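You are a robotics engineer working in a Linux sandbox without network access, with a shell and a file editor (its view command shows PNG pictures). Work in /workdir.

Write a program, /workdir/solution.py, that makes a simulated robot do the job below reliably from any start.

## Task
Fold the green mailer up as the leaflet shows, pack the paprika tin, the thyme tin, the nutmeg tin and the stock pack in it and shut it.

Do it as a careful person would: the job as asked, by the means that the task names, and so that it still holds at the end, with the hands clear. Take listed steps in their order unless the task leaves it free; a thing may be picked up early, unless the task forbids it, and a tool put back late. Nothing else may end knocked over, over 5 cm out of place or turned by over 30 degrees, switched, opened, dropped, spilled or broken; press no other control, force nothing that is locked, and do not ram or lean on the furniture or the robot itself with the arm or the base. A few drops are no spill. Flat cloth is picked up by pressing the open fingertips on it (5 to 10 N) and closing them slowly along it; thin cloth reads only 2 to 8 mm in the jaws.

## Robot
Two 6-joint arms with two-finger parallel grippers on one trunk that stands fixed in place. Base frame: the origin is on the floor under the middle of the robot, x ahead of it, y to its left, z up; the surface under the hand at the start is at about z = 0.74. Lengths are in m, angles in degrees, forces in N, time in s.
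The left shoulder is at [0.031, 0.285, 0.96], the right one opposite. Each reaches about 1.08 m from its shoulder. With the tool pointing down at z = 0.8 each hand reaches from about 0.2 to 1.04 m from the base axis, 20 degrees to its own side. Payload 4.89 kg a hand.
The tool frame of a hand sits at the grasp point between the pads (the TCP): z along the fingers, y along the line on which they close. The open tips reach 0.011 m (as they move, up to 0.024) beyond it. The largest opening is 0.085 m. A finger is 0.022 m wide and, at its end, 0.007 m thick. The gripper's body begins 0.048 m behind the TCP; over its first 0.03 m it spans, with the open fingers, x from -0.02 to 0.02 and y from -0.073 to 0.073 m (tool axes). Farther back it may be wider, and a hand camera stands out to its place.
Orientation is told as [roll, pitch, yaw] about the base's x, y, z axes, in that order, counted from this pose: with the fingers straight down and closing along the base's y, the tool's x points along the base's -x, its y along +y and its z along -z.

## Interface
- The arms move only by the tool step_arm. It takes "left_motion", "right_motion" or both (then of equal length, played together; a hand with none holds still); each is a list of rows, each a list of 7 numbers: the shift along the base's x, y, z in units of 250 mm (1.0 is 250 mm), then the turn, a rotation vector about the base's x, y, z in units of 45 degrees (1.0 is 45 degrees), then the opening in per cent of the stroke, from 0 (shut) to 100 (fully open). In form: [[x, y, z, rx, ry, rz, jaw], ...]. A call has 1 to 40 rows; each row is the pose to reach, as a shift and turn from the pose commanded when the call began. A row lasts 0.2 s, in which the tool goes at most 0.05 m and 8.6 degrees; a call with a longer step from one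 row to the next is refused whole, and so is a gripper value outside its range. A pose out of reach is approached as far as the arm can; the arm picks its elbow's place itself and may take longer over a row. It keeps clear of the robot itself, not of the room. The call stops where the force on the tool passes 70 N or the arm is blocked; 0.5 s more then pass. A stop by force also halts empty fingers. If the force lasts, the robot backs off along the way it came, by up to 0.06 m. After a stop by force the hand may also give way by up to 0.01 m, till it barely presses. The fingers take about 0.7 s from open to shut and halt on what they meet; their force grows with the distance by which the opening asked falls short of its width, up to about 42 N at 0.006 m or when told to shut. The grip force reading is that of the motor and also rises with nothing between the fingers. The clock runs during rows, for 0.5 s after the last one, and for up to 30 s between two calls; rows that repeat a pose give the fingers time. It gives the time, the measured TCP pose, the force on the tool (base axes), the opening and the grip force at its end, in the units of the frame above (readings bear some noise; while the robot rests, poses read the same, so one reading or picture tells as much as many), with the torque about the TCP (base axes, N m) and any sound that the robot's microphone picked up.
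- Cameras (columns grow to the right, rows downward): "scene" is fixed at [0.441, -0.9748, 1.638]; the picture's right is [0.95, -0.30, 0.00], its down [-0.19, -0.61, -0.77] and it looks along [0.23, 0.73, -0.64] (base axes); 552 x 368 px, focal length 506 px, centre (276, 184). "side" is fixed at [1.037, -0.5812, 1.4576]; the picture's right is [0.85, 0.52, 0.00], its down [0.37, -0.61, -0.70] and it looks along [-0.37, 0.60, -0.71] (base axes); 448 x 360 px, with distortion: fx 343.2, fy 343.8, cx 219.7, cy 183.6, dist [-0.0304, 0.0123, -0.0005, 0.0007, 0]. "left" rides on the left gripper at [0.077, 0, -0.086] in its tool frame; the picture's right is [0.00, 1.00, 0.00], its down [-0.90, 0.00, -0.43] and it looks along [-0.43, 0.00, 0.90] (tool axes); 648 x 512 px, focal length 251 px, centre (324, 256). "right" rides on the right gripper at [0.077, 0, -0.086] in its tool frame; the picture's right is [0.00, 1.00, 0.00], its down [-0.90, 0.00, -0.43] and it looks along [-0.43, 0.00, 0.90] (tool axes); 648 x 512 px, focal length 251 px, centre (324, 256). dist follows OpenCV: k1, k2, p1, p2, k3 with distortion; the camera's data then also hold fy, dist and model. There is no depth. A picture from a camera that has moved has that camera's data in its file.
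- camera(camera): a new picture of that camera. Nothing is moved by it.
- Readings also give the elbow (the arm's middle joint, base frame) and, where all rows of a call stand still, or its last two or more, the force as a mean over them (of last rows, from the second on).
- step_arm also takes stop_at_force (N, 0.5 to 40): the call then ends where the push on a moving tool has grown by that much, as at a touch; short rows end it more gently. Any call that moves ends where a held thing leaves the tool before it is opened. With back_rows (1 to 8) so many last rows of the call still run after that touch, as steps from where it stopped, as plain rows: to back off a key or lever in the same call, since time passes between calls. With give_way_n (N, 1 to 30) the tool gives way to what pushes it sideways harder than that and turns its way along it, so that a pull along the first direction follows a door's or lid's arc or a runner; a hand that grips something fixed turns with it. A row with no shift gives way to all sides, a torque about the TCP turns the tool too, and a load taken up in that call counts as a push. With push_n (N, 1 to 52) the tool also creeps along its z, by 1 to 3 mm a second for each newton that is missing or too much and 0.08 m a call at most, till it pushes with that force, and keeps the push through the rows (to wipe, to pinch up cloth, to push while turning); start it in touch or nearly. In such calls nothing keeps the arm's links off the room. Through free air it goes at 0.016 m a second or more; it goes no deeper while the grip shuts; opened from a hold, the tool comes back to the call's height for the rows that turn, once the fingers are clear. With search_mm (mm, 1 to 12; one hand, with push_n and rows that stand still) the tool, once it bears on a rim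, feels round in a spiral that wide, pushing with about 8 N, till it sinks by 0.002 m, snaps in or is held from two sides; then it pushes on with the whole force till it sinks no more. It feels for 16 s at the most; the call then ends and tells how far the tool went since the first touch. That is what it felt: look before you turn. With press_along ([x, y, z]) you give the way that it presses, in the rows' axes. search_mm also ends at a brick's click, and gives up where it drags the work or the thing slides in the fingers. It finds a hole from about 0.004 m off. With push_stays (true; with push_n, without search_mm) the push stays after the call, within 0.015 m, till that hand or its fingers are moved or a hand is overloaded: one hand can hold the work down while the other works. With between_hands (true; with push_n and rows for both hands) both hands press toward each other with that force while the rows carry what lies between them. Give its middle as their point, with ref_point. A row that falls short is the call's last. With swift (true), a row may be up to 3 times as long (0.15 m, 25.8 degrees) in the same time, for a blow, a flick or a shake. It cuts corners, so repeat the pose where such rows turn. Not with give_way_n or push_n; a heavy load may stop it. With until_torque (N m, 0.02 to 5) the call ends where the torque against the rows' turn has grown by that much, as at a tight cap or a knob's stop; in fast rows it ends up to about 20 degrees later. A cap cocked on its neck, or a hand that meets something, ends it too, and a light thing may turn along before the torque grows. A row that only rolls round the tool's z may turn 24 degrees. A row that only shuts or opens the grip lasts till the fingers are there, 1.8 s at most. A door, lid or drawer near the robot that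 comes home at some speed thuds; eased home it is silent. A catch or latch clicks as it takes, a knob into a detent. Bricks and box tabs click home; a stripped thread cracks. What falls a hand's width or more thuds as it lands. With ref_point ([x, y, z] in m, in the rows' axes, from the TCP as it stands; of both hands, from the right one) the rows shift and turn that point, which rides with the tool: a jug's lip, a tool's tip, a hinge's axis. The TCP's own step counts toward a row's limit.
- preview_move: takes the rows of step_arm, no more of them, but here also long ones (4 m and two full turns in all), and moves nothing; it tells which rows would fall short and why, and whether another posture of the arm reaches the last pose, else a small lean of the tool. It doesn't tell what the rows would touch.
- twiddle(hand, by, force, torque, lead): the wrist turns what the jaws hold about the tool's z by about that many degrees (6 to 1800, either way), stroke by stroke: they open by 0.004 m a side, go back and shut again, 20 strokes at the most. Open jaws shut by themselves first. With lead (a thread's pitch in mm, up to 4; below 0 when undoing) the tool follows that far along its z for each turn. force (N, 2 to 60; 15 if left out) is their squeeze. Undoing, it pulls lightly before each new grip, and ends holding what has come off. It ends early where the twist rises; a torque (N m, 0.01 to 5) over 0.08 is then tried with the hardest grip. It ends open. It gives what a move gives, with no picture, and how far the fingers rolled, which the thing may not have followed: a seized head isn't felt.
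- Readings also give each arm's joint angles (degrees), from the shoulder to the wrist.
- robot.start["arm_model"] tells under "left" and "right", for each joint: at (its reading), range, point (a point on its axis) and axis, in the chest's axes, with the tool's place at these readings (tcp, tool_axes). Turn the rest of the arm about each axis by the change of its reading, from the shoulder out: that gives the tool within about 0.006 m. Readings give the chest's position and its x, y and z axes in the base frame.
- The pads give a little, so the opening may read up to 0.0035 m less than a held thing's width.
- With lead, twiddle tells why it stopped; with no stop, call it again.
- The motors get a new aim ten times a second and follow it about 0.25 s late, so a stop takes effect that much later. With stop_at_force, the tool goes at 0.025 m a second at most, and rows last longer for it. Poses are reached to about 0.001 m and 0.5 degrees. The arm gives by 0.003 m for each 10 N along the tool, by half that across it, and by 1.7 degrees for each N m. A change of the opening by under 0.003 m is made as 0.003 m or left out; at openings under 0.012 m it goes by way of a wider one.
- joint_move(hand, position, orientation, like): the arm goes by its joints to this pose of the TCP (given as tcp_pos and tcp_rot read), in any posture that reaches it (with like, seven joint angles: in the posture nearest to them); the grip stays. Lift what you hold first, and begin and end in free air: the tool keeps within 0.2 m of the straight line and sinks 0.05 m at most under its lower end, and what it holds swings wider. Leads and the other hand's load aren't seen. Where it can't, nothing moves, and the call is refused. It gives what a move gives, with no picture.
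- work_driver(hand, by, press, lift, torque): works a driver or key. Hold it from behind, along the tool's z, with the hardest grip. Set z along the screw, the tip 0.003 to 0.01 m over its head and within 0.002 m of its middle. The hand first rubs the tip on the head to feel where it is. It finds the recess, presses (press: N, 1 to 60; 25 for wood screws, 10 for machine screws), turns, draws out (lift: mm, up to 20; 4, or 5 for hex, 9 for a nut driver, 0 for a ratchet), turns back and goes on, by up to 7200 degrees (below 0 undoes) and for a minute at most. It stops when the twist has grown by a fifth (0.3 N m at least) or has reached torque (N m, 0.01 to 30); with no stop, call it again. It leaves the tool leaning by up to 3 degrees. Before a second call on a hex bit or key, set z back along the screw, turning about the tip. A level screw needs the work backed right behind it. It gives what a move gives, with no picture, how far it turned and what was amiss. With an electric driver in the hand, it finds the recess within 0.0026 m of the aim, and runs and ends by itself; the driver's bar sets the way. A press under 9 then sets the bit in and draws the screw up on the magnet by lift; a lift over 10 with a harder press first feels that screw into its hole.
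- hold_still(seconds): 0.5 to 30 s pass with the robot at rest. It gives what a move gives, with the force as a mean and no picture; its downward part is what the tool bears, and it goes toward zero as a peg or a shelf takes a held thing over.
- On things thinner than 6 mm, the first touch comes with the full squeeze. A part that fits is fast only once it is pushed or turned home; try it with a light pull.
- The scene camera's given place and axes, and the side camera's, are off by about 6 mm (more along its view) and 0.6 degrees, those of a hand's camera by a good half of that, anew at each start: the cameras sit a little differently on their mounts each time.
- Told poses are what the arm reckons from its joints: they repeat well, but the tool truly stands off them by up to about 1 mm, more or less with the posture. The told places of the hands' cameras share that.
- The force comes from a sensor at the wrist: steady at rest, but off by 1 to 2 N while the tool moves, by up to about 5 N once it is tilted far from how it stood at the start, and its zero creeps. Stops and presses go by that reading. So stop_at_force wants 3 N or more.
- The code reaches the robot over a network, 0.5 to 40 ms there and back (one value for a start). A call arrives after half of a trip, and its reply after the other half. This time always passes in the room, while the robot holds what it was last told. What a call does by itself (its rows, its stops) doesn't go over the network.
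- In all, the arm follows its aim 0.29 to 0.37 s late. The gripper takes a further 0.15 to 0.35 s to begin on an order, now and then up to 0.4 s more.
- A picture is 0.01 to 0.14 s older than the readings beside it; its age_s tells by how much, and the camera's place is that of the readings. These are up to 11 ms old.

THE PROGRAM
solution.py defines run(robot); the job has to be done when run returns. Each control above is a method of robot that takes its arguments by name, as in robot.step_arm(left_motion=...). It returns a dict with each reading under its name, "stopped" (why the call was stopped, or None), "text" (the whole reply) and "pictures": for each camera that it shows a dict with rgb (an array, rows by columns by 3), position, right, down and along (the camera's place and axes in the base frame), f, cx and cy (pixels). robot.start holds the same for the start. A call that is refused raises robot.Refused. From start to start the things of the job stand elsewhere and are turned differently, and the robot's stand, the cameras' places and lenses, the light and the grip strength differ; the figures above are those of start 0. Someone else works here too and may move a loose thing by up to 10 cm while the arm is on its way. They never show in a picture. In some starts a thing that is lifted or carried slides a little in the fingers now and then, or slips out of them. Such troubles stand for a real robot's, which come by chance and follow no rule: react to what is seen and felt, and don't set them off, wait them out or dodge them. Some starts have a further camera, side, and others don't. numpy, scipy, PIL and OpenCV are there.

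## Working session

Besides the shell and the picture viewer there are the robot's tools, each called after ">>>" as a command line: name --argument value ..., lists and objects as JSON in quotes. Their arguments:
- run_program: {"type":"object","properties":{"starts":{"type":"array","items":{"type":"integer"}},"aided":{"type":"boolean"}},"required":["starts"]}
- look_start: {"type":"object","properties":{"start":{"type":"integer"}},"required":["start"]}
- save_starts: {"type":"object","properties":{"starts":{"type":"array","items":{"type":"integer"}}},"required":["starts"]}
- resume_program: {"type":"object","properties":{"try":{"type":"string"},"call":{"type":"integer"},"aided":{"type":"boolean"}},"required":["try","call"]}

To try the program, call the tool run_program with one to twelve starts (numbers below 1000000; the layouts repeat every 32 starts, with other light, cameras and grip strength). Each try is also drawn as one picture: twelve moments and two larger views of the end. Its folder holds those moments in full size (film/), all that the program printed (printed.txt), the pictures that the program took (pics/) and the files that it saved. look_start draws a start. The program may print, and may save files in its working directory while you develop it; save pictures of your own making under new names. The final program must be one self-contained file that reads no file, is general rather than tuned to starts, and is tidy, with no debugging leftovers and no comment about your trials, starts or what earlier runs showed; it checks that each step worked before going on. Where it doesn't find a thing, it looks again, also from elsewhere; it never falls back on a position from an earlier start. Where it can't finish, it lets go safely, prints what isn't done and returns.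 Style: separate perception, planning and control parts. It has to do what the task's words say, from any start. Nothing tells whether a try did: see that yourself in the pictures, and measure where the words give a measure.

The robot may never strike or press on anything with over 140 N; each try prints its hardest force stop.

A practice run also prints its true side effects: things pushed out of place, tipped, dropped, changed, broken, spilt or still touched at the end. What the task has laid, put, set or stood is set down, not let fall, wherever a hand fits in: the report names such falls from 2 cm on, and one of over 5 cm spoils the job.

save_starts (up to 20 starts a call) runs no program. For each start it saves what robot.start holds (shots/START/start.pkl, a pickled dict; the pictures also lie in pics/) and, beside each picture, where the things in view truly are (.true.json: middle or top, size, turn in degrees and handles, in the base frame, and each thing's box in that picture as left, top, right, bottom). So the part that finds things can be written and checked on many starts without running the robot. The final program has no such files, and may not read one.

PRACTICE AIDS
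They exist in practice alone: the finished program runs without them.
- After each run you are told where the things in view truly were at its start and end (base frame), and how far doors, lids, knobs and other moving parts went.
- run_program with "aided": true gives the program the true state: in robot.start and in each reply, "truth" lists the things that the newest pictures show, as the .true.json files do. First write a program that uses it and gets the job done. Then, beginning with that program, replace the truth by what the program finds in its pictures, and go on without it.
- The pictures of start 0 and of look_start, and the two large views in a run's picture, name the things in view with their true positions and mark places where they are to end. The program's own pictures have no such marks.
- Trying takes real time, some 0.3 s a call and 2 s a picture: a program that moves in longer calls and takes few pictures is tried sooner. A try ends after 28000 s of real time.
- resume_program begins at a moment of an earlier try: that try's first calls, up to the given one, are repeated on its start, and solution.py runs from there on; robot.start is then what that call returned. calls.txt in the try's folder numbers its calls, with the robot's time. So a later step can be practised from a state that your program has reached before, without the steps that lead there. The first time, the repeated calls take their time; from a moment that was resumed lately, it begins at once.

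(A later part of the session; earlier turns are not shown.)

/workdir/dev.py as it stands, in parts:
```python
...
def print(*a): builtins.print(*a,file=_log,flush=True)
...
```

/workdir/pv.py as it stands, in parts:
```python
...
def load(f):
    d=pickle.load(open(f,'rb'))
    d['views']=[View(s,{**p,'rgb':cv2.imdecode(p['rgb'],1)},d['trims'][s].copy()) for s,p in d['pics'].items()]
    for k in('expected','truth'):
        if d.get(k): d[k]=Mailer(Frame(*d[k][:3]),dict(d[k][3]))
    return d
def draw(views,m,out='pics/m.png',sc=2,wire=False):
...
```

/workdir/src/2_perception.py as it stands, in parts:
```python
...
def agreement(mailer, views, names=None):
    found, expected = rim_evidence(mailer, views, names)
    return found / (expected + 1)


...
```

>>> run_program --starts '[35,40,47,50,51,60,43,44]' --aided true

```text
start 35: the program ran to its end; ended at 764 s after 427 calls; force stops 0; side effects: none; picture: runs/048_start35/film.png
truly, at the start (base frame, m): green mailer middle [0.623, -0.003, 0.741], turned -78.0 degrees; paprika tin middle [0.607, 0.338, 0.75], turned 129.0 degrees; green mailer inside top [0.627, -0.002, 0.743], turned -78.0 degrees; thyme tin middle [0.691, 0.388, 0.75], turned 69.0 degrees; nutmeg tin middle [0.655, -0.339, 0.75], turned -47.0 degrees; stock pack middle [0.785, -0.2, 0.749], turned -22.0 degrees; green mailer right inner wall middle [0.666, -0.195, 0.741], turned to 0.0 degrees (shut 90.0, open 0.0); green mailer right wall top middle [0.659, -0.164, 0.741], turned to 0.0 degrees (shut 90.0, open 0.0); green mailer right outer wall middle [0.652, -0.132, 0.741], turned to -0.0 degrees (shut 90.0, open 0.0); green mailer right back ear middle [0.735, -0.107, 0.741], turned to 0.0 degrees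 (shut 90.0, open 0.0); green mailer right front ear middle [0.566, -0.145, 0.741], turned to -0.0 degrees (shut 90.0, open 0.0); green mailer right lid wing middle [0.819, -0.076, 0.741], turned to 0.0 degrees (shut 90.0, open 0.0); green mailer left inner wall middle [0.581, 0.189, 0.741], turned to 0.0 degrees (shut 90.0, open 0.0); green mailer left lid wing middle [0.77, 0.145, 0.741], turned to 0.0 degrees (shut 90.0, open 0.0); green mailer left back ear middle [0.681, 0.139, 0.741], turned to 0.0 degrees (shut 90.0, open 0.0); green mailer left wall top middle [0.588, 0.158, 0.741], turned to 0.0 degrees (shut 90.0, open 0.0)
truly, at the end (base frame, m): green mailer middle [0.653, -0.01, 0.741], turned -86.0 degrees; paprika tin middle [0.681, 0.052, 0.753], turned 137.0 degrees; green mailer inside top [0.657, -0.01, 0.743], turned -86.0 degrees; thyme tin middle [0.652, 0.006, 0.753], turned 72.0 degrees; nutmeg tin middle [0.658, -0.068, 0.753], turned -35.0 degrees; stock pack middle [0.695, -0.027, 0.752], turned -85.0 degrees; green mailer left lid wing middle [0.645, 0.081, 0.818], turned to 92.5 degrees (shut 90.0, open 0.0); green mailer right lid wing middle [0.658, -0.1, 0.818], turned to 93.7 degrees (shut 90.0, open 0.0); green mailer left wall top middle [0.646, 0.09, 0.8], turned to 89.2 degrees (shut 90.0, open 0.0); green mailer right wall top middle [0.661, -0.11, 0.799], turned to 93.8 degrees (shut 90.0, open 0.0); green mailer right front ear middle [0.628, -0.112, 0.769], turned to 89.5 degrees (shut 90.0, open 0.0); green mailer left front ear middle [0.614, 0.088, 0.769], turned to 89.5 degrees (shut 90.0, open 0.0); green mailer left outer wall middle [0.646, 0.093, 0.771], turned to 89.5 degrees (shut 90.0, open 0.0); green mailer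 tuck flap middle [0.595, -0.014, 0.872], turned to 29.9 degrees (shut 90.0, open 0.0); green mailer right outer wall middle [0.661, -0.113, 0.771], turned to 89.6 degrees (shut 90.0, open 0.0); green mailer left inner wall middle [0.646, 0.086, 0.771], turned to 90.1 degrees (shut 90.0, open 0.0)
truly, parts that move: green mailer right inner wall turns from 90 (shut) to 0 (open) degrees: 0 at the start, -0.1 to 103.3 on the way, 85.5 at the end; green mailer right wall top turns from 90 (shut) to 0 (open) degrees: 0 at the start, 0 to 99.3 on the way, 93.8 at the end; green mailer right outer wall turns from 90 (shut) to 0 (open) degrees: -0 at the start, -0 to 90.5 on the way, 89.6 at the end; green mailer right back ear turns from 90 (shut) to 0 (open) degrees: 0 at the start, -46.4 to 152.4 on the way, 89.5 at the end; green mailer right front ear turns from 90 (shut) to 0 (open) degrees: -0 at the start, -52.5 to 153.6 on the way, 89.5 at the end; green mailer right lid wing turns from 90 (shut) to 0 (open) degrees: 0 at the start, 0 to 159.5 on the way, 93.7 at the end; green mailer left inner wall turns from 90 (shut) to 0 (open) degrees: 0 at the start, 0 to 106.9 on the way, 90.1 at the end; green mailer left lid wing turns from 90 (shut) to 0 (open) degrees: 0 at the start, 0 to 158.1 on the way, 92.5 at the end
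FAILED shut the lid the mailer does not look as it should

start 40: the program ran to its end; ended at 792 s after 437 calls; force stops 0; side effects: none; picture: runs/048_start40/film.png
truly, at the start (base frame, m): green mailer middle [0.822, 0.058, 0.741], turned 121.0 degrees; paprika tin middle [0.735, 0.408, 0.75], turned 167.0 degrees; green mailer inside top [0.818, 0.056, 0.743], turned 121.0 degrees; thyme tin middle [0.641, 0.346, 0.75], turned -54.0 degrees; nutmeg tin middle [0.883, -0.275, 0.75], turned -74.0 degrees; stock pack middle [0.619, -0.242, 0.749], turned 108.0 degrees; green mailer right inner wall middle [0.721, 0.227, 0.741], turned to 0.0 degrees (shut 90.0, open 0.0); green mailer left lid wing middle [0.729, -0.129, 0.741], turned to 0.0 degrees (shut 90.0, open 0.0); green mailer right wall top middle [0.738, 0.2, 0.741], turned to 0.0 degrees (shut 90.0, open 0.0); green mailer tuck flap middle [0.601, -0.073, 0.741], turned to -0.0 degrees (shut 90.0, open 0.0); green mailer right front ear middle [0.832, 0.211, 0.741], turned to -0.0 degrees (shut 90.0, open 0.0); green mailer right outer wall middle [0.754, 0.172, 0.741], turned to -0.0 degrees (shut 90.0, open 0.0); green mailer lid middle [0.672, -0.031, 0.741], turned to -0.0 degrees (shut 90.0, open 0.0); green mailer right back ear middle [0.683, 0.122, 0.741], turned to 0.0 degrees (shut 90.0, open 0.0); green mailer left back ear middle [0.812, -0.094, 0.741], turned to 0.0 degrees (shut 90.0, open 0.0); green mailer back wall middle [0.746, 0.013, 0.741], turned to -0.0 degrees (shut 90.0, open 0.0)
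truly, at the end (base frame, m): green mailer middle [0.647, -0.011, 0.741], turned -85.0 degrees; paprika tin middle [0.665, 0.047, 0.753], turned 173.0 degrees; thyme tin middle [0.629, 0.001, 0.753], turned -50.0 degrees; nutmeg tin middle [0.634, -0.069, 0.753], turned -71.0 degrees; stock pack middle [0.683, -0.029, 0.752], turned 95.0 degrees; green mailer right wall top middle [0.655, -0.111, 0.799], turned to 93.6 degrees (shut 90.0, open 0.0); green mailer left wall top middle [0.638, 0.089, 0.799], turned to 91.3 degrees (shut 90.0, open 0.0); green mailer right outer wall middle [0.656, -0.114, 0.771], turned to 89.5 degrees (shut 90.0, open 0.0); green mailer left outer wall middle [0.638, 0.092, 0.771], turned to 89.5 degrees (shut 90.0, open 0.0); green mailer right lid wing middle [0.654, -0.102, 0.778], turned to 93.6 degrees (shut 90.0, open 0.0); green mailer right inner wall middle [0.655, -0.107, 0.771], turned to 85.6 degrees (shut 90.0, open 0.0); green mailer left lid wing middle [0.638, 0.079, 0.778], turned to 94.2 degrees (shut 90.0, open 0.0); green mailer left inner wall middle [0.638, 0.085, 0.771], turned to 88.0 degrees (shut 90.0, open 0.0); green mailer left front ear middle [0.605, 0.086, 0.77], turned to 89.5 degrees (shut 90.0, open 0.0); green mailer right back ear middle [0.688, -0.108, 0.769], turned to 89.5 degrees (shut 90.0, open 0.0); green mailer lid middle [0.647, -0.011, 0.799], turned to 89.5 degrees (shut 90.0, open 0.0)
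truly, parts that move: green mailer right inner wall turns from 90 (shut) to 0 (open) degrees: 0 at the start, 0 to 110.4 on the way, 85.6 at the end; green mailer left lid wing turns from 90 (shut) to 0 (open) degrees: 0 at the start, 0 to 160.5 on the way, 94.2 at the end; green mailer right wall top turns from 90 (shut) to 0 (open) degrees: 0 at the start, 0 to 99.1 on the way, 93.6 at the end; green mailer tuck flap turns from 90 (shut) to 0 (open) degrees: -0 at the start, -0.1 to 105.3 on the way, 90.1 at the end; green mailer right front ear turns from 90 (shut) to 0 (open) degrees: -0 at the start, -30 to 153.3 on the way, 89.5 at the end; green mailer right outer wall turns from 90 (shut) to 0 (open) degrees: -0 at the start, -0 to 90.5 on the way, 89.5 at the end; green mailer lid turns from 90 (shut) to 0 (open) degrees: -0 at the start, -1.3 to 89.5 on the way, 89.5 at the end; green mailer right back ear turns from 90 (shut) to 0 (open) degrees: 0 at the start, -43.7 to 148.8 on the way, 89.5 at the end
all done

start 47: the program ran to its end; ended at 879 s after 481 calls; force stops 0; side effects: none; picture: runs/048_start47/film.png
truly, at the start (base frame, m): green mailer middle [0.884, -0.062, 0.741], turned 88.0 degrees; paprika tin middle [0.651, 0.161, 0.75], turned 42.0 degrees; green mailer inside top [0.88, -0.062, 0.743], turned 88.0 degrees; thyme tin middle [0.824, 0.307, 0.75], turned -87.0 degrees; nutmeg tin middle [0.661, -0.302, 0.75], turned -165.0 degrees; stock pack middle [0.839, -0.365, 0.749], turned 4.0 degrees; green mailer right lid wing middle [0.712, 0.056, 0.741], turned to 0.0 degrees (shut 90.0, open 0.0); green mailer left lid wing middle [0.705, -0.171, 0.741], turned to 0.0 degrees (shut 90.0, open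 0.0); green mailer left back ear middle [0.794, -0.186, 0.741], turned to 0.0 degrees (shut 90.0, open 0.0); green mailer left inner wall middle [0.879, -0.259, 0.741], turned to 0.0 degrees (shut 90.0, open 0.0); green mailer right back ear middle [0.801, 0.066, 0.741], turned to 0.0 degrees (shut 90.0, open 0.0); green mailer left wall top middle [0.879, -0.227, 0.741], turned to 0.0 degrees (shut 90.0, open 0.0); green mailer right inner wall middle [0.89, 0.134, 0.741], turned to 0.0 degrees (shut 90.0, open 0.0); green mailer left outer wall middle [0.88, -0.195, 0.741], turned to -0.0 degrees (shut 90.0, open 0.0); green mailer right wall top middle [0.889, 0.102, 0.741], turned to 0.0 degrees (shut 90.0, open 0.0); green mailer tuck flap middle [0.627, -0.055, 0.741], turned to -0.0 degrees (shut 90.0, open 0.0)
truly, at the end (base frame, m): green mailer middle [0.643, -0.015, 0.741], turned -85.0 degrees; paprika tin middle [0.662, 0.045, 0.753], turned 48.0 degrees; green mailer inside top [0.647, -0.014, 0.743], turned -85.0 degrees; thyme tin middle [0.626, -0.001, 0.753], turned -81.0 degrees; nutmeg tin middle [0.631, -0.071, 0.753], turned -166.0 degrees; stock pack middle [0.681, -0.032, 0.752], turned 95.0 degrees; green mailer right wall top middle [0.652, -0.115, 0.799], turned to 93.6 degrees (shut 90.0, open 0.0); green mailer left wall top middle [0.635, 0.085, 0.8], turned to 90.4 degrees (shut 90.0, open 0.0); green mailer right front ear middle [0.619, -0.117, 0.77], turned to 89.5 degrees (shut 90.0, open 0.0); green mailer right outer wall middle [0.653, -0.118, 0.771], turned to 89.5 degrees (shut 90.0, open 0.0); green mailer right lid wing middle [0.65, -0.105, 0.778], turned to 94.5 degrees (shut 90.0, open 0.0); green mailer right inner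 wall middle [0.652, -0.111, 0.771], turned to 85.6 degrees (shut 90.0, open 0.0); green mailer left outer wall middle [0.634, 0.088, 0.771], turned to 89.5 degrees (shut 90.0, open 0.0); green mailer left lid wing middle [0.635, 0.076, 0.778], turned to 92.9 degrees (shut 90.0, open 0.0); green mailer left inner wall middle [0.635, 0.081, 0.771], turned to 88.9 degrees (shut 90.0, open 0.0); green mailer left back ear middle [0.667, 0.088, 0.769], turned to 89.5 degrees (shut 90.0, open 0.0)
truly, parts that move: green mailer right lid wing turns from 90 (shut) to 0 (open) degrees: 0 at the start, -0.1 to 160.3 on the way, 94.5 at the end; green mailer left lid wing turns from 90 (shut) to 0 (open) degrees: 0 at the start, 0 to 158.2 on the way, 92.9 at the end; green mailer left back ear turns from 90 (shut) to 0 (open) degrees: 0 at the start, -37.5 to 151.9 on the way, 89.5 at the end; green mailer left inner wall turns from 90 (shut) to 0 (open) degrees: 0 at the start, 0 to 108.2 on the way, 88.9 at the end; green mailer right back ear turns from 90 (shut) to 0 (open) degrees: 0 at the start, -37.5 to 153.2 on the way, 89.5 at the end; green mailer left wall top turns from 90 (shut) to 0 (open) degrees: 0 at the start, 0 to 99.6 on the way, 90.4 at the end; green mailer right inner wall turns from 90 (shut) to 0 (open) degrees: 0 at the start, 0 to 109.1 on the way, 85.6 at the end; green mailer left outer wall turns from 90 (shut) to 0 (open) degrees: -0 at the start, -0.1 to 90.4 on the way, 89.5 at the end
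all done

start 50: the program ran to its end; ended at 751 s after 413 calls; force stops 0; side effects: none; picture: runs/048_start50/film.png
truly, at the start (base frame, m): green mailer middle [0.639, -0.095, 0.741], turned -111.0 degrees; paprika tin middle [0.527, 0.168, 0.75], turned 165.0 degrees; green mailer inside top [0.643, -0.096, 0.743], turned -111.0 degrees; thyme tin middle [0.728, 0.283, 0.75], turned 7.0 degrees; nutmeg tin middle [0.692, -0.376, 0.75], turned -46.0 degrees; stock pack middle [0.523, -0.368, 0.749], turned -113.0 degrees; green mailer left front ear middle [0.605, 0.054, 0.741], turned to -0.0 degrees (shut 90.0, open 0.0); green mailer right lid wing middle [0.762, -0.264, 0.741], turned to 0.0 degrees (shut 90.0, open 0.0); green mailer left inner wall middle [0.711, 0.089, 0.741], turned to 0.0 degrees (shut 90.0, open 0.0); green mailer right back ear middle [0.674, -0.244, 0.741], turned to 0.0 degrees (shut 90.0, open 0.0); green mailer left wall top middle [0.7, 0.059, 0.741], turned to 0.0 degrees (shut 90.0, open 0.0); green mailer left outer wall middle [0.688, 0.029, 0.741], turned to -0.0 degrees (shut 90.0, open 0.0); green mailer right inner wall middle [0.568, -0.278, 0.741], turned to 0.0 degrees (shut 90.0, open 0.0); green mailer right wall top middle [0.579, -0.248, 0.741], turned to 0.0 degrees (shut 90.0, open 0.0); green mailer right outer wall middle [0.591, -0.218, 0.741], turned to -0.0 degrees (shut 90.0, open 0.0); green mailer lid middle [0.802, -0.158, 0.741], turned to -0.0 degrees (shut 90.0, open 0.0)
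truly, at the end (base frame, m): green mailer middle [0.636, -0.014, 0.741], turned -85.0 degrees; paprika tin middle [0.653, 0.043, 0.753], turned 172.0 degrees; green mailer inside top [0.64, -0.014, 0.743], turned -85.0 degrees; thyme tin middle [0.618, -0.003, 0.753], turned 12.0 degrees; nutmeg tin middle [0.625, -0.073, 0.753], turned -39.0 degrees; stock pack middle [0.67, -0.033, 0.752], turned -86.0 degrees; green mailer right wall top middle [0.646, -0.114, 0.799], turned to 91.6 degrees (shut 90.0, open 0.0); green mailer left wall top middle [0.627, 0.085, 0.799], turned to 93.7 degrees (shut 90.0, open 0.0); green mailer right front ear middle [0.613, -0.117, 0.77], turned to 89.5 degrees (shut 90.0, open 0.0); green mailer right outer wall middle [0.646, -0.117, 0.771], turned to 89.5 degrees (shut 90.0, open 0.0); green mailer left outer wall middle [0.627, 0.089, 0.771], turned to 89.5 degrees (shut 90.0, open 0.0); green mailer right lid wing middle [0.644, -0.106, 0.778], turned to 89.4 degrees (shut 90.0, open 0.0); green mailer right inner wall middle [0.645, -0.11, 0.771], turned to 87.7 degrees (shut 90.0, open 0.0); green mailer left lid wing middle [0.627, 0.076, 0.778], turned to 94.4 degrees (shut 90.0, open 0.0); green mailer left inner wall middle [0.627, 0.082, 0.771], turned to 85.6 degrees (shut 90.0, open 0.0); green mailer left back ear middle [0.659, 0.088, 0.769], turned to 89.5 degrees (shut 90.0, open 0.0)
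truly, parts that move: green mailer left front ear turns from 90 (shut) to 0 (open) degrees: -0 at the start, -49.1 to 153.7 on the way, 89.5 at the end; green mailer right lid wing turns from 90 (shut) to 0 (open) degrees: 0 at the start, 0 to 158.1 on the way, 89.4 at the end; green mailer left inner wall turns from 90 (shut) to 0 (open) degrees: 0 at the start, 0 to 109.8 on the way, 85.6 at the end; green mailer right back ear turns from 90 (shut) to 0 (open) degrees: 0 at the start, -38.6 to 151.1 on the way, 89.5 at the end; green mailer left wall top turns from 90 (shut) to 0 (open) degrees: 0 at the start, 0 to 99.6 on the way, 93.7 at the end; green mailer left outer wall turns from 90 (shut) to 0 (open) degrees: -0 at the start, -0.1 to 90.4 on the way, 89.5 at the end; green mailer right inner wall turns from 90 (shut) to 0 (open) degrees: 0 at the start, 0 to 110 on the way, 87.7 at the end; green mailer right wall top turns from 90 (shut) to 0 (open) degrees: 0 at the start, 0 to 98.1 on the way, 91.6 at the end
all done

start 51: the program ran to its end; ended at 777 s after 430 calls; force stops 0; side effects: none; picture: runs/048_start51/film.png
truly, at the start (base frame, m): green mailer middle [0.665, 0.111, 0.741], turned -133.0 degrees; paprika tin middle [0.556, 0.296, 0.75], turned 98.0 degrees; green mailer inside top [0.668, 0.109, 0.743], turned -133.0 degrees; thyme tin middle [0.74, 0.396, 0.75], turned -78.0 degrees; nutmeg tin middle [0.546, -0.263, 0.75], turned 112.0 degrees; stock pack middle [0.688, -0.341, 0.749], turned 154.0 degrees; green mailer left front ear middle [0.688, 0.262, 0.741], turned to -0.0 degrees (shut 90.0, open 0.0); green mailer front wall middle [0.601, 0.172, 0.741], turned to 0.0 degrees (shut 90.0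, open 0.0); green mailer left outer wall middle [0.756, 0.208, 0.741], turned to -0.0 degrees (shut 90.0, open 0.0); green mailer left wall top middle [0.778, 0.231, 0.741], turned to 0.0 degrees (shut 90.0, open 0.0); green mailer left inner wall middle [0.8, 0.254, 0.741], turned to 0.0 degrees (shut 90.0, open 0.0); green mailer right front ear middle [0.515, 0.079, 0.741], turned to -0.0 degrees (shut 90.0, open 0.0); green mailer right inner wall middle [0.53, -0.032, 0.741], turned to 0.0 degrees (shut 90.0, open 0.0); green mailer left back ear middle [0.814, 0.143, 0.741], turned to 0.0 degrees (shut 90.0, open 0.0); green mailer right wall top middle [0.551, -0.009, 0.741], turned to 0.0 degrees (shut 90.0, open 0.0); green mailer right back ear middle [0.641, -0.04, 0.741], turned to 0.0 degrees (shut 90.0, open 0.0)
truly, at the end (base frame, m): green mailer middle [0.635, -0.014, 0.741], turned -84.0 degrees; paprika tin middle [0.653, 0.046, 0.753], turned 102.0 degrees; green mailer inside top [0.639, -0.014, 0.743], turned -84.0 degrees; thyme tin middle [0.616, -0.002, 0.753], turned -74.0 degrees; nutmeg tin middle [0.624, -0.072, 0.753], turned 123.0 degrees; stock pack middle [0.669, -0.031, 0.752], turned 95.0 degrees; green mailer right wall top middle [0.644, -0.114, 0.799], turned to 93.7 degrees (shut 90.0, open 0.0); green mailer left wall top middle [0.625, 0.086, 0.799], turned to 94.8 degrees (shut 90.0, open 0.0); green mailer right front ear middle [0.611, -0.117, 0.769], turned to 89.5 degrees (shut 90.0, open 0.0); green mailer right outer wall middle [0.645, -0.117, 0.771], turned to 89.5 degrees (shut 90.0, open 0.0); green mailer right lid wing middle [0.643, -0.104, 0.778], turned to 93.8 degrees (shut 90.0, open 0.0); green mailer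 right inner wall middle [0.644, -0.11, 0.771], turned to 85.6 degrees (shut 90.0, open 0.0); green mailer left outer wall middle [0.624, 0.089, 0.771], turned to 89.6 degrees (shut 90.0, open 0.0); green mailer left lid wing middle [0.625, 0.076, 0.778], turned to 93.8 degrees (shut 90.0, open 0.0); green mailer left inner wall middle [0.625, 0.082, 0.77], turned to 84.5 degrees (shut 90.0, open 0.0); green mailer left back ear middle [0.657, 0.089, 0.769], turned to 89.5 degrees (shut 90.0, open 0.0)
truly, parts that move: green mailer left front ear turns from 90 (shut) to 0 (open) degrees: -0 at the start, -52.2 to 151.8 on the way, 89.5 at the end; green mailer front wall turns from 90 (shut) to 0 (open) degrees: 0 at the start, -3.4 to 153 on the way, 89.4 at the end; green mailer left outer wall turns from 90 (shut) to 0 (open) degrees: -0 at the start, -0.1 to 90.4 on the way, 89.6 at the end; green mailer left wall top turns from 90 (shut) to 0 (open) degrees: 0 at the start, 0 to 99.6 on the way, 94.8 at the end; green mailer left inner wall turns from 90 (shut) to 0 (open) degrees: 0 at the start, -0.1 to 98.8 on the way, 84.5 at the end; green mailer right front ear turns from 90 (shut) to 0 (open) degrees: -0 at the start, -52.2 to 152.1 on the way, 89.5 at the end; green mailer right inner wall turns from 90 (shut) to 0 (open) degrees: 0 at the start, 0 to 110.2 on the way, 85.6 at the end; green mailer left back ear turns from 90 (shut) to 0 (open) degrees: 0 at the start, -42.5 to 152.4 on the way, 89.5 at the end
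all done

start 60: the program ran to its end; ended at 818 s after 451 calls; force stops 0; side effects: none; picture: runs/048_start60/film.png
truly, at the start (base frame, m): green mailer middle [0.756, -0.096, 0.741], turned -72.0 degrees; paprika tin middle [0.76, 0.239, 0.75], turned -69.0 degrees; green mailer inside top [0.76, -0.094, 0.743], turned -72.0 degrees; thyme tin middle [0.862, 0.311, 0.75], turned -108.0 degrees; nutmeg tin middle [0.716, -0.344, 0.75], turned 36.0 degrees; stock pack middle [0.959, -0.276, 0.749], turned 94.0 degrees; green mailer right front ear middle [0.713, -0.242, 0.741], turned to -0.0 degrees (shut 90.0, open 0.0); green mailer front wall middle [0.673, -0.123, 0.741], turned to 0.0 degrees (shut 90.0, open 0.0); green mailer right outer wall middle [0.797, -0.222, 0.741], turned to -0.0 degrees (shut 90.0, open 0.0); green mailer right wall top middle [0.807, -0.252, 0.741], turned to 0.0 degrees (shut 90.0, open 0.0); green mailer left inner wall middle [0.695, 0.091, 0.741], turned to 0.0 degrees (shut 90.0, open 0.0); green mailer right inner wall middle [0.817, -0.283, 0.741], turned to 0.0 degrees (shut 90.0, open 0.0); green mailer left front ear middle [0.634, -0.003, 0.741], turned to -0.0 degrees (shut 90.0, open 0.0); green mailer left wall top middle [0.705, 0.061, 0.741], turned to 0.0 degrees (shut 90.0, open 0.0); green mailer left outer wall middle [0.715, 0.03, 0.741], turned to -0.0 degrees (shut 90.0, open 0.0); green mailer right back ear middle [0.877, -0.189, 0.741], turned to 0.0 degrees (shut 90.0, open 0.0)
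truly, at the end (base frame, m): green mailer middle [0.696, -0.012, 0.741], turned -85.0 degrees; paprika tin middle [0.716, 0.046, 0.753], turned -63.0 degrees; green mailer inside top [0.7, -0.011, 0.743], turned -85.0 degrees; thyme tin middle [0.678, 0.0, 0.753], turned -102.0 degrees; nutmeg tin middle [0.686, -0.069, 0.753], turned 46.0 degrees; stock pack middle [0.73, -0.031, 0.752], turned 96.0 degrees; green mailer right wall top middle [0.706, -0.112, 0.799], turned to 93.7 degrees (shut 90.0, open 0.0); green mailer left wall top middle [0.687, 0.088, 0.799], turned to 92.1 degrees (shut 90.0, open 0.0); green mailer right front ear middle [0.673, -0.115, 0.77], turned to 89.5 degrees (shut 90.0, open 0.0); green mailer right outer wall middle [0.706, -0.115, 0.771], turned to 89.5 degrees (shut 90.0, open 0.0); green mailer left outer wall middle [0.686, 0.091, 0.771], turned to 89.5 degrees (shut 90.0, open 0.0); green mailer right lid wing middle [0.704, -0.102, 0.778], turned to 93.7 degrees (shut 90.0, open 0.0); green mailer right inner wall middle [0.706, -0.108, 0.771], turned to 85.6 degrees (shut 90.0, open 0.0); green mailer left lid wing middle [0.687, 0.078, 0.778], turned to 93.7 degrees (shut 90.0, open 0.0); green mailer left inner wall middle [0.687, 0.084, 0.771], turned to 87.2 degrees (shut 90.0, open 0.0); green mailer left back ear middle [0.719, 0.091, 0.769], turned to 89.5 degrees (shut 90.0, open 0.0)
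truly, parts that move: green mailer right front ear turns from 90 (shut) to 0 (open) degrees: -0 at the start, -39.3 to 151.4 on the way, 89.5 at the end; green mailer front wall turns from 90 (shut) to 0 (open) degrees: 0 at the start, -3.6 to 149.6 on the way, 89.3 at the end; green mailer right outer wall turns from 90 (shut) to 0 (open) degrees: -0 at the start, -0 to 90.5 on the way, 89.5 at the end; green mailer right wall top turns from 90 (shut) to 0 (open) degrees: 0 at the start, 0 to 99 on the way, 93.7 at the end; green mailer left inner wall turns from 90 (shut) to 0 (open) degrees: 0 at the start, 0 to 109.9 on the way, 87.2 at the end; green mailer right inner wall turns from 90 (shut) to 0 (open) degrees: 0 at the start, 0 to 108.5 on the way, 85.6 at the end; green mailer left front ear turns from 90 (shut) to 0 (open) degrees: -0 at the start, -39.3 to 152.8 on the way, 89.5 at the end; green mailer left wall top turns from 90 (shut) to 0 (open) degrees: 0 at the start, -0.1 to 99.5 on the way, 92.1 at the end
all done

start 43: the program ran to its end; ended at 835 s after 465 calls; force stops 0; side effects: none; picture: runs/048_start43/film.png
truly, at the start (base frame, m): green mailer middle [0.653, -0.005, 0.741], turned -43.0 degrees; paprika tin middle [0.566, 0.235, 0.75], turned 12.0 degrees; green mailer inside top [0.656, -0.002, 0.743], turned -43.0 degrees; thyme tin middle [0.659, 0.274, 0.75], turned -149.0 degrees; nutmeg tin middle [0.617, -0.239, 0.75], turned -36.0 degrees; stock pack middle [0.626, -0.338, 0.749], turned -48.0 degrees; green mailer left inner wall middle [0.51, 0.13, 0.741], turned to 0.0 degrees (shut 90.0, open 0.0); green mailer left wall top middle [0.533, 0.108, 0.741], turned to 0.0 degrees (shut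 90.0, open 0.0); green mailer left back ear middle [0.621, 0.145, 0.741], turned to 0.0 degrees (shut 90.0, open 0.0); green mailer left outer wall middle [0.557, 0.086, 0.741], turned to -0.0 degrees (shut 90.0, open 0.0); green mailer left lid wing middle [0.691, 0.201, 0.741], turned to 0.0 degrees (shut 90.0, open 0.0); green mailer left front ear middle [0.502, 0.018, 0.741], turned to -0.0 degrees (shut 90.0, open 0.0); green mailer right front ear middle [0.686, -0.154, 0.741], turned to -0.0 degrees (shut 90.0, open 0.0); green mailer back wall middle [0.714, 0.06, 0.741], turned to -0.0 degrees (shut 90.0, open 0.0); green mailer front wall middle [0.593, -0.069, 0.741], turned to 0.0 degrees (shut 90.0, open 0.0); green mailer lid middle [0.773, 0.123, 0.741], turned to -0.0 degrees (shut 90.0, open 0.0)
truly, at the end (base frame, m): green mailer middle [0.642, -0.012, 0.741], turned -85.0 degrees; paprika tin middle [0.661, 0.048, 0.753], turned 8.0 degrees; green mailer inside top [0.646, -0.011, 0.743], turned -85.0 degrees; thyme tin middle [0.625, 0.002, 0.753], turned -145.0 degrees; nutmeg tin middle [0.631, -0.07, 0.753], turned -29.0 degrees; stock pack middle [0.676, -0.03, 0.752], turned -84.0 degrees; green mailer right wall top middle [0.651, -0.111, 0.799], turned to 93.8 degrees (shut 90.0, open 0.0); green mailer left wall top middle [0.633, 0.088, 0.799], turned to 94.4 degrees (shut 90.0, open 0.0); green mailer right front ear middle [0.618, -0.114, 0.77], turned to 89.5 degrees (shut 90.0, open 0.0); green mailer right outer wall middle [0.651, -0.115, 0.771], turned to 89.5 degrees (shut 90.0, open 0.0); green mailer right lid wing middle [0.649, -0.102, 0.778], turned to 93.6 degrees (shut 90.0, open 0.0); green mailer left outer wall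 middle [0.633, 0.092, 0.771], turned to 89.6 degrees (shut 90.0, open 0.0); green mailer right inner wall middle [0.651, -0.108, 0.771], turned to 85.5 degrees (shut 90.0, open 0.0); green mailer left lid wing middle [0.633, 0.079, 0.778], turned to 92.8 degrees (shut 90.0, open 0.0); green mailer left inner wall middle [0.634, 0.084, 0.77], turned to 84.9 degrees (shut 90.0, open 0.0); green mailer left front ear middle [0.6, 0.085, 0.77], turned to 89.5 degrees (shut 90.0, open 0.0)
truly, parts that move: green mailer left inner wall turns from 90 (shut) to 0 (open) degrees: 0 at the start, 0 to 99 on the way, 84.9 at the end; green mailer left wall top turns from 90 (shut) to 0 (open) degrees: 0 at the start, 0 to 99.6 on the way, 94.4 at the end; green mailer left back ear turns from 90 (shut) to 0 (open) degrees: 0 at the start, -42.9 to 151.9 on the way, 89.5 at the end; green mailer left outer wall turns from 90 (shut) to 0 (open) degrees: -0 at the start, -0.1 to 90.4 on the way, 89.6 at the end; green mailer left lid wing turns from 90 (shut) to 0 (open) degrees: 0 at the start, 0 to 158.1 on the way, 92.8 at the end; green mailer left front ear turns from 90 (shut) to 0 (open) degrees: -0 at the start, -49.7 to 153 on the way, 89.5 at the end; green mailer right front ear turns from 90 (shut) to 0 (open) degrees: -0 at the start, -49.7 to 151.6 on the way, 89.5 at the end; green mailer back wall turns from 90 (shut) to 0 (open) degrees: -0 at the start, -0 to 152.2 on the way, 91.2 at the end
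all done

start 44: the program ran to its end; ended at 665 s after 374 calls; force stops 0; side effects: none; picture: runs/048_start44/film.png
truly, at the start (base frame, m): green mailer middle [0.672, 0.103, 0.741], turned 4.0 degrees; paprika tin middle [0.698, 0.46, 0.75], turned 98.0 degrees; green mailer inside top [0.672, 0.107, 0.743], turned 4.0 degrees; thyme tin middle [0.555, 0.469, 0.75], turned -172.0 degrees; nutmeg tin middle [0.697, -0.096, 0.75], turned 103.0 degrees; stock pack middle [0.618, -0.099, 0.749], turned -64.0 degrees; green mailer front wall middle [0.678, 0.015, 0.741], turned to 0.0 degrees (shut 90.0, open 0.0); green mailer left front ear middle [0.552, 0.008, 0.741], turned to -0.0 degrees (shut 90.0, open 0.0); green mailer tuck flap middle [0.656, 0.359, 0.741], turned to -0.0 degrees (shut 90.0, open 0.0); green mailer lid middle [0.661, 0.277, 0.741], turned to -0.0 degrees (shut 90.0, open 0.0); green mailer right front ear middle [0.804, 0.024, 0.741], turned to -0.0 degrees (shut 90.0, open 0.0); green mailer left lid wing middle [0.548, 0.271, 0.741], turned to 0.0 degrees (shut 90.0, open 0.0); green mailer right lid wing middle [0.774, 0.285, 0.741], turned to 0.0 degrees (shut 90.0, open 0.0); green mailer left outer wall middle [0.54, 0.094, 0.741], turned to -0.0 degrees (shut 90.0, open 0.0); green mailer left wall top middle [0.508, 0.092, 0.741], turned to -0.0 degrees (shut 90.0, open 0.0); green mailer left inner wall middle [0.476, 0.09, 0.741], turned to -0.0 degrees (shut 90.0, open 0.0)
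truly, at the end (base frame, m): green mailer middle [0.5, -0.013, 0.741], turned -89.0 degrees; paprika tin middle [0.698, 0.46, 0.75], turned 98.0 degrees; green mailer inside top [0.504, -0.013, 0.743], turned -89.0 degrees; thyme tin middle [0.555, 0.469, 0.75], turned -172.0 degrees; nutmeg tin middle [0.735, -0.375, 0.75], turned 99.0 degrees; stock pack middle [0.616, -0.375, 0.749], turned -90.0 degrees; green mailer left lid wing middle [0.559, 0.101, 0.858], turned to 0.0 degrees (shut 90.0, open 0.0); green mailer right lid wing middle [0.564, -0.125, 0.858], turned to 0.1 degrees (shut 90.0, open 0.0); green mailer right wall top middle [0.502, -0.113, 0.8], turned to 86.4 degrees (shut 90.0, open 0.0); green mailer left inner wall middle [0.496, 0.183, 0.742], turned to -0.0 degrees (shut 90.0, open 0.0); green mailer left wall top middle [0.496, 0.152, 0.742], turned to -0.0 degrees (shut 90.0, open 0.0); green mailer right outer wall middle [0.502, -0.117, 0.771], turned to 89.5 degrees (shut 90.0, open 0.0); green mailer right front ear middle [0.468, -0.114, 0.77], turned to 89.5 degrees (shut 90.0, open 0.0); green mailer left front ear middle [0.464, 0.086, 0.77], turned to 89.1 degrees (shut 90.0, open 0.0); green mailer right inner wall middle [0.502, -0.11, 0.771], turned to 92.9 degrees (shut 90.0, open 0.0); green mailer left outer wall middle [0.497, 0.119, 0.742], turned to 0.0 degrees (shut 90.0, open 0.0)
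truly, parts that move: green mailer front wall turns from 90 (shut) to 0 (open) degrees: 0 at the start, -3.5 to 151.8 on the way, 89 at the end; green mailer left front ear turns from 90 (shut) to 0 (open) degrees: -0 at the start, -48 to 152.8 on the way, 89.1 at the end; green mailer tuck flap turns from 90 (shut) to 0 (open) degrees: -0 at the start, -0 to 1.7 on the way, 1.1 at the end; green mailer lid turns from 90 (shut) to 0 (open) degrees: -0 at the start, -0 to 9.7 on the way, 0.6 at the end; green mailer right front ear turns from 90 (shut) to 0 (open) degrees: -0 at the start, -48 to 152.4 on the way, 89.5 at the end; green mailer left lid wing turns from 90 (shut) to 0 (open) degrees: 0 at the start, 0 to 0.1 on the way, 0 at the end; green mailer right lid wing turns from 90 (shut) to 0 (open) degrees: 0 at the start, 0 to 0.1 on the way, 0.1 at the end; green mailer left outer wall turns from 90 (shut) to 0 (open) degrees: -0 at the start, -0.1 to 0.2 on the way, 0 at the end
FAILED roll in the side walls the right wall's tabs do not click into their slots
```

```bash
cd /workdir; sed -n '/=== 8/,$p' runs/048_start35/log.txt | cut -c1-150 | grep -v "fold_wing\|holding"; echo; sed -n '/=== 5/,$p' runs/048_start44/log.txt | cut -c1-150 | sed -n '10,62p'
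```

```text
=== 8 fold the lid's tuck and wings #351 t613 wall 927
#354 press t618 l(-96,-25,63)F(-0,-4,12)w0 M(1,-1,-0.3)
#355 fold_tuck t622 r(58,59,205)F(-1,1,-0)w50 M(1,-1,-0.3) LWT=89 LIW=91
#356 fold_tuck t625 r(58,60,205)F(-1,1,0)w3 M(1,-1,-0.3)
#357 fold_tuck t630 r(58,30,167)F(-0,0,1)w3 M(1,0,-0.0) T=104
#359 fold_tuck t637 r(58,33,189)F(-0,1,0)w3 M(1,0,-0.0) T=63
#360 fold_tuck t640 r(170,33,189)F(-1,2,-0)w30 M(1,0,-0.1)
LOOK #364 ag 0.83 at(12,640,5.0) err(-0.8,0.0,-0.0) L=3/1? T=59/59?
#367 press t650 l(-96,-26,63)F(-1,-4,12)w0 M(1,-0,0.1)
LOOK #378 ag 0.81 at(12,640,4.7) err(-1.3,0.3,-0.1) L=0/-0? RW=100/94
#381 press t682 r(97,-25,64)F(-1,-2,12)w0 M(1,-0,0.3)
LOOK #392 ag 0.74 at(12,640,5.0) err(-2.2,0.4,-0.0) L=2/-1? LW=93/93 RWT=85/95 RIW=95/85 RW=100/94
=== 9 shut the lid #392 t707 wall 1111
#395 press t713 r(96,-25,63)F(-1,-2,12)w0 M(2,-0,-0.0)
#396 shut_lid t717 l(-0,31,152)F(1,0,0)w85 M(2,-0,0.0)
#397 shut_lid t720 l(-0,-43,142)F(-0,2,2)w85 M(2,-0,0.0) L=42
#398 shut_lid t721 l(-0,-33,134)F(-1,2,1)w66 M(2,-0,0.0)
#399 shut_lid t722 l(-0,-33,127)F(1,1,1)w63 M(2,-0,0.0)
#400 shut_lid t724 l(-1,-30,120)F(1,0,2)w60 M(2,-0,0.0) T=75
#401 shut_lid t725 l(-0,-26,112)F(1,-1,2)w56 M(2,-0,0.0) L=45 T=88
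#402 shut_lid t727 l(-0,-23,108)F(-1,-2,6)w51 M(2,-0,0.0) T=100
#403 shut_lid t728 l(-0,-21,100)F(0,-2,6)w50 M(2,-0,0.0) L=51 T=107
#404 shut_lid t730 l(-0,-21,92)F(0,-4,8)w53 M(2,-0,0.0) L=57
#405 shut_lid t731 l(-0,-23,85)F(0,-3,8)w53 M(2,-0,0.0) L=63 RW=98
#406 shut_lid t733 l(-0,-24,85)F(-2,2,13)w58 M(2,-0,0.0) T=102
#408 shut_lid t735 r(206,-38,151)F(-1,-0,-1)w85 M(1,-0,-0.0) RW=94
#409 shut_lid t737 l(-1,-41,78)F(-0,0,3)w85 M(2,-2,0.7) L=70 T=63
#410 shut_lid t738 l(-0,-43,69)F(-1,-0,3)w85 M(2,-2,0.7) L=79
#411 shut_lid t739 l(-0,-43,112)F(-0,1,-0)w85 M(2,-5,-0.1) L=44
#412 shut_lid t741 l(0,-43,108)F(1,-1,8)w72 M(2,-6,0.0) tilt14 L=69 T=50
   stopped #413 stopped in row 12 (left hand): the held thing left the tool; the commanded pose is now the measured one
#414 shut_lid t746 l(-0,-44,63)F(-4,-0,11)w0 M(1,12,-0.0) L=87 T=26
   stopped #416 stopped in row 2 (left hand): the held thing left the tool; the commanded pose is now the measured one
#417 shut_lid t749 l(0,-46,120)F(0,1,-0)w0 M(1,12,-0.0) L=58 T=29
inspect failed
FAILED the mailer does not look as it should
#427 let_go t764 l(-197,-29,190)F(-1,-1,0)w85 r(182,-62,190)F(-0,-0,-1)w85 M(-1,13,-0.9)
END #427 t764 wall 1223

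#203 slide t382 l(-170,17,3)F(-1,-2,10)w24 r(169,13,3)F(0,-3,11)w24 M(-1,-0,0.0)
#204 slide t384 l(-172,-23,3)F(-0,5,11)w24 r(168,-33,3)F(-0,4,8)w24 M(-2,-39,-0.9)
LOOK #208 ag 0.71 at(16,501,0.2) err(0.8,0.5,0.1)
#209 slide t390 l(-170,15,10)F(-0,0,0)w24 r(170,14,10)F(-1,-1,1)w24 M(-1,-1,-0.1)
#210 slide t391 l(-170,16,3)F(-1,-2,6)w24 r(170,14,3)F(-0,-1,5)w24 M(-1,-1,-0.1)
#211 slide t393 l(-170,16,3)F(-1,-3,10)w24 r(170,14,3)F(0,-3,11)w24 M(-1,-1,-0.1)
#212 slide t394 l(-171,12,3)F(-0,4,9)w24 r(169,10,3)F(1,3,9)w24 M(-2,-4,0.1)
LOOK #216 ag 0.70 at(15,496,0.3) err(1.3,0.1,-0.1)
#217 holding t402 l(-40,-12,13)F(0,-0,0)w0 M(-1,-0,0.0) BW=86
#218 holding t403 l(-40,-12,7)F(0,1,0)w0 M(-1,-0,0.0)
#219 press t404 l(-40,-12,7)F(-1,-3,14)w0 M(-1,-0,0.0)
#220 roll_side t407 r(179,-57,-30)F(-1,-1,2)w0 M(-1,-0,-0.0)
#221 roll_side t409 r(179,-57,8)F(-0,-2,-0)w0 M(-1,1,0.4) ROW=18
#222 roll_side t411 r(126,-57,70)F(1,-1,1)w0 M(-1,2,0.8) ROW=77 RWT=3
#224 roll_side t414 r(177,-57,16)F(-1,0,2)w0 M(-1,2,0.8) ROW=38
#225 roll_side t416 r(240,-71,35)F(-1,-1,1)w0 M(-1,2,0.7)
#226 roll_side t418 r(190,-0,43)F(-2,-2,1)w0 M(-1,2,0.8)
#227 roll_side t420 r(107,-0,78)F(-1,-2,1)w0 M(-1,2,0.7) ROW=88
#228 roll_side t423 r(77,0,59)F(-0,-2,5)w0 M(-1,2,0.7) RWT=94 RIW=9
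#230 roll_side t428 r(190,0,42)F(-2,-3,1)w0 M(-1,2,0.8) ROW=50 RWT=52 RIW=2
#231 roll_side t430 r(191,0,45)F(-2,-2,1)w48 M(-1,2,0.8)
#232 roll_side t431 r(149,-1,48)F(-2,-2,1)w57 M(-1,2,0.8)
#233 roll_side t433 r(120,-1,53)F(-1,-2,1)w66 M(-1,2,0.8) ROW=67 RWT=58
#234 roll_side t434 r(94,0,51)F(-1,-1,2)w66 M(-1,2,0.8) ROW=85 RWT=64
#235 roll_side t435 r(80,0,44)F(-1,-1,0)w63 M(-1,2,0.8) ROW=90 RWT=83 RIW=5
#236 roll_side t437 r(77,-0,33)F(-1,0,1)w60 M(-1,2,0.8) RWT=99 RIW=10
#237 roll_side t438 r(81,-1,25)F(-1,-0,3)w49 M(-1,2,0.8) RIW=29
#238 roll_side t439 r(88,-0,21)F(-3,-1,1)w44 M(-1,2,0.8) RIW=44
#239 roll_side t441 r(93,-1,19)F(-2,-1,1)w41 M(-1,2,0.8) RIW=54
#240 roll_side t442 r(95,-0,18)F(-4,-2,0)w36 M(-1,2,0.8) RIW=60
#241 roll_side t444 r(96,0,18)F(-2,-1,2)w28 M(-1,2,0.8) RWT=86 RIW=79
   stopped #242 stopped in row 4 (right hand): the held thing left the tool; the commanded pose is now the measured one
#243 roll_side t446 r(98,-0,18)F(1,-1,0)w20 M(-1,2,0.8) RWT=70 RIW=108
#244 roll_side t448 r(98,-0,20)F(-0,-1,-1)w14 M(-1,2,0.8) RIW=105
#245 roll_side t449 r(99,0,20)F(-1,2,0)w10 M(-1,2,0.8) RIW=110
#246 roll_side t450 r(98,-0,19)F(-7,3,-0)w12 M(-1,2,0.8)
#247 roll_side t452 r(99,-0,20)F(-3,1,-3)w10 M(-1,2,0.8) RWT=73
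#248 roll_side t454 r(99,-1,21)F(-0,-0,0)w35 M(-1,2,0.8) RWT=77 RIW=102
#249 roll_side t456 r(100,-1,92)F(-0,0,0)w35 M(-1,2,0.8)
#250 roll_side t457 r(99,-1,68)F(-1,-0,1)w0 M(-1,2,0.7)
   heard click, click
#251 roll_side t459 r(99,0,61)F(-0,1,2)w0 M(-1,2,0.7) RWT=82 RIW=97
#252 roll_side t460 r(99,-1,95)F(-1,-0,-0)w0 M(-1,2,0.8)
LOOK #256 ag 0.83 at(14,497,1.0) err(1.4,0.4,0.1) FW=89/89? BW=88/88? ROW=80/90
#257 holding t469 l(-40,-12,14)F(-0,-0,0)w0 M(-1,-0,-0.1)
#258 holding t471 l(-40,-11,7)F(0,0,0)w0 M(-1,1,0.1)
#259 press t472 l(-40,-11,6)F(-1,-3,15)w0 M(-1,1,0.1)
#260 roll_side t473 r(190,-1,33)F(-1,-3,1)w0 M(-1,1,0.1)
#261 roll_side t476 r(105,-1,56)F(1,-2,-0)w0 M(-1,1,0.1)
#262 roll_side t478 r(96,-0,61)F(3,-5,24)w0 M(-1,1,0.1) RWT=87 RIW=94
#264 roll_side t483 r(190,-1,43)F(-2,-1,1)w0 M(-1,1,0.1)
#265 roll_side t485 r(191,-0,44)F(-2,-2,1)w48 M(-1,1,0.1)
#266 roll_side t486 r(149,-1,48)F(-2,-2,2)w57 M(-1,1,0.1)
```

```bash
cd /workdir && for s in 40 47 50 51 60 43; do echo "## $s"; grep "LOOK\|looked again\|!!\|preview" runs/048_start$s/log.txt | sed 's/ at([^)]*)//; s/LOOK //; s/ [LR]\(WT\|IW\)=[^ ]*//g; s/ err([^)]*)//; s/ ag//' | tr '\n' ';' | cut -c1-1500; echo; done; grep -h "see #" runs/048_*/log.txt | awk '{split($6,a,","); r=sqrt(a[1]^2+a[2]^2); if ($4=="None"||r>4||$4~/\?/) print}' | wc -l
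```

```text
## 40
#18 0.92;#47 0.90;#55 0.89;#63 0.86;#71 0.87;#79 0.90;#87 0.93;#95 0.92;#110 0.95 BW=46/45?;#125 0.95 BW=89/94?;#138 0.74 FW=116/86? LFE=-22/-14 RFE=-22/-14;#155 0.80 FW=84/82? BW=83/83? LFE=-22/-14 RFE=86/90 RBE=85/87?;#172 0.81 FW=86/83? BW=84/83? LFE=89/90 LBE=86/88?;#187 0.86 FW=86/87? BW=89/89?;#196 0.84;#204 0.69;#212 0.66;#251 0.85 FW=88/88? BW=88/88? ROW=90/90;#291 0.84 FW=88/89? BW=90/88? LOW=92/90;#298 0.79 BW=88/88? L=2/1?;#315 0.80;#335 0.76;#351 0.78;#367 0.80;#383 0.74 L=4/1? T=72/59?;#397 0.70 L=5/0? RW=89/94;#411 0.69 L=2/0? LW=98/94;#437 0.56 L=88/90?;

## 47
#18 0.90;#78 0.91;#86 0.90;#94 0.88;#102 0.86;#110 0.87;#118 0.93;#126 0.93;#134 0.93;#149 0.93 BW=45/44?;#164 0.88 BW=88/94?;#177 0.71 FW=87/88?;#194 0.85 FW=84/84? BW=81/81? RFE=85/88 RBE=87/89?;#211 0.74 FW=89/84? BW=82/82? LFE=85/88 LBE=85/88?;#222 0.72 FW=88/84? BW=88/88?;#231 0.74;#239 0.59;#247 0.58;#287 0.82 FW=87/88? BW=88/88? ROW=90/90;#327 0.81 FW=88/89? BW=89/89? LOW=92/90;#334 0.73 BW=88/89? L=3/0?;#353 0.71;#375 0.75;#393 0.75;#411 0.77;#427 0.76 L=2/-0? T=76/60?;#441 0.71 L=2/-1? RW=95/95;#455 0.71 L=2/-2? LW=94/93;#481 0.59 L=89/89?;

## 50
#18 0.91;#47 0.91;#55 0.93;#63 0.94;#71 0.94;#86 0.94 BW=45/44?;#101 0.92 BW=88/94?;#114 0.84 FW=88/89?;#131 0.91 FW=84/85? BW=82/82? RFE=86/89 RBE=87/89?;#148 0.82 FW=88/85? BW=83/83? LFE=88/90 LBE=86/88?;#159 0.87 FW=86/85? BW=88/88?;#168 0.87;#176 0.65;#184 0.64;#224 0.89 FW=88/88? BW=88/88? ROW=89/90;#266 0.84 FW=88/89? BW=90/89? LOW=92/90;#273 0.79 BW=88/89? L=3/1?;#290 0.85;#310 0.85;#326 0.81;#342 0.85;#358 0.81 L=3/0? T=59/60?;#372 0.78 L=2/-1? RW=90/89;#386 0.77 L=2/-1? LW=95/94;#413 0.60 L=89/89?;

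## 51
#18 0.90;#54 0.90;#62 0.90;#70 0.94;#78 0.94;#86 0.94;#101 0.93 BW=44/44?;#116 0.95 BW=88/93?;#129 0.82 FW=89/89?;#146 0.90 FW=83/85? BW=82/82? RFE=86/89 RBE=88/90?;#163 0.92 FW=85/86? BW=82/82? LFE=85/88 LBE=86/89?;#178 0.93 FW=90/90? BW=89/88?;#184 0.92;#192 0.74;#200 0.73;#241 0.92 FW=89/90? BW=88/88? ROW=88/90;#278 0.87 FW=89/90? BW=90/88? LOW=89/90;#285 0.90 BW=88/88? L=2/0?;#302 0.90;#322 0.89;#338 0.87;#359 0.91;#375 0.85 L=1/-0? T=59/60?;#389 0.86 L=2/-0? RW=95/94;#403 0.83 L=1/-0? LW=94/94;#430 0.76 L=87/89?;

## 60
#18 0.94;#82 0.95;#90 0.94;#98 0.95;#106 0.94;#121 0.95 BW=45/44?;#136 0.94 BW=88/93?;#149 0.82 FW=87/87?;#166 0.84 FW=92/84? BW=82/81? RFE=89/88 RBE=87/88?;#183 0.94 FW=83/84? BW=83/82? LFE=88/90 LBE=87/89?;#198 0.93 FW=88/88? BW=88/88?;#207 0.94;#215 0.74;#223 0.71;#263 0.91 FW=88/88? BW=88/88? ROW=89/90;#304 0.91 FW=88/89? BW=90/89? LOW=91/90;#311 0.88 BW=88/89? L=2/0?;#328 0.90;#348 0.85;#364 0.86;#380 0.86;#396 0.84 L=2/0? T=59/60?;#410 0.85 L=2/-0? RW=94/94;#424 0.80 L=1/-0? LW=95/94;#451 0.73 L=88/90?;

## 43
#18 0.90;#75 0.90;#83 0.89;#91 0.94;#100 0.95;#115 0.95 BW=45/44?;#130 0.94 BW=89/93?;#143 0.86 FW=88/89?;#160 0.92 FW=85/85? BW=83/82? RFE=84/88 RBE=87/89?;#177 0.94 FW=85/85? BW=83/83? LFE=87/89 LBE=87/88?;#192 0.94 FW=89/90? BW=89/88?;#201 0.93;#209 0.75;#217 0.74;#256 0.92 FW=89/89? BW=88/88? ROW=89/90;#294 0.92 FW=89/89? BW=90/88? LOW=91/90;#301 0.91 BW=89/88? L=2/0?;#335 0.93;#357 0.91;#375 0.91;#393 0.91;#409 0.88 L=1/0? T=59/60?;#423 0.91 L=1/-0? RW=97/94;#437 0.89 L=1/-0? LW=92/93;#465 0.85 L=88/88?;

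40
```

```bash
cd /workdir && python3 - <<'EOF'
from pv import *
ims=[]
for f in ('048_start47/look_247','048_start40/look_437','048_start40/look_138'):
    d=load('runs/'+f+'.pkl'); draw(d['views'],d['truth'],sc=2); im=cv2.imread('pics/m.png'); print(im.shape); ims.append(cv2.resize(im,None,fx=min(1,1500/im.shape[1]),fy=min(1,1500/im.shape[1]),interpolation=cv2.INTER_AREA))
    print(f,agreement(d['truth'],d['views']))
w=max(i.shape[1] for i in ims); cv2.imwrite('pics/m.png',np.vstack([np.pad(i,((0,4),(0,w-i.shape[1]),(0,0))) for i in ims]))
EOF
```

```text
(531, 1592, 3)
048_start47/look_247 0.5801886792452831
(316, 740, 3)
048_start40/look_437 0.7256944444444444
(559, 1551, 3)
048_start40/look_138 0.8649237472766884
```

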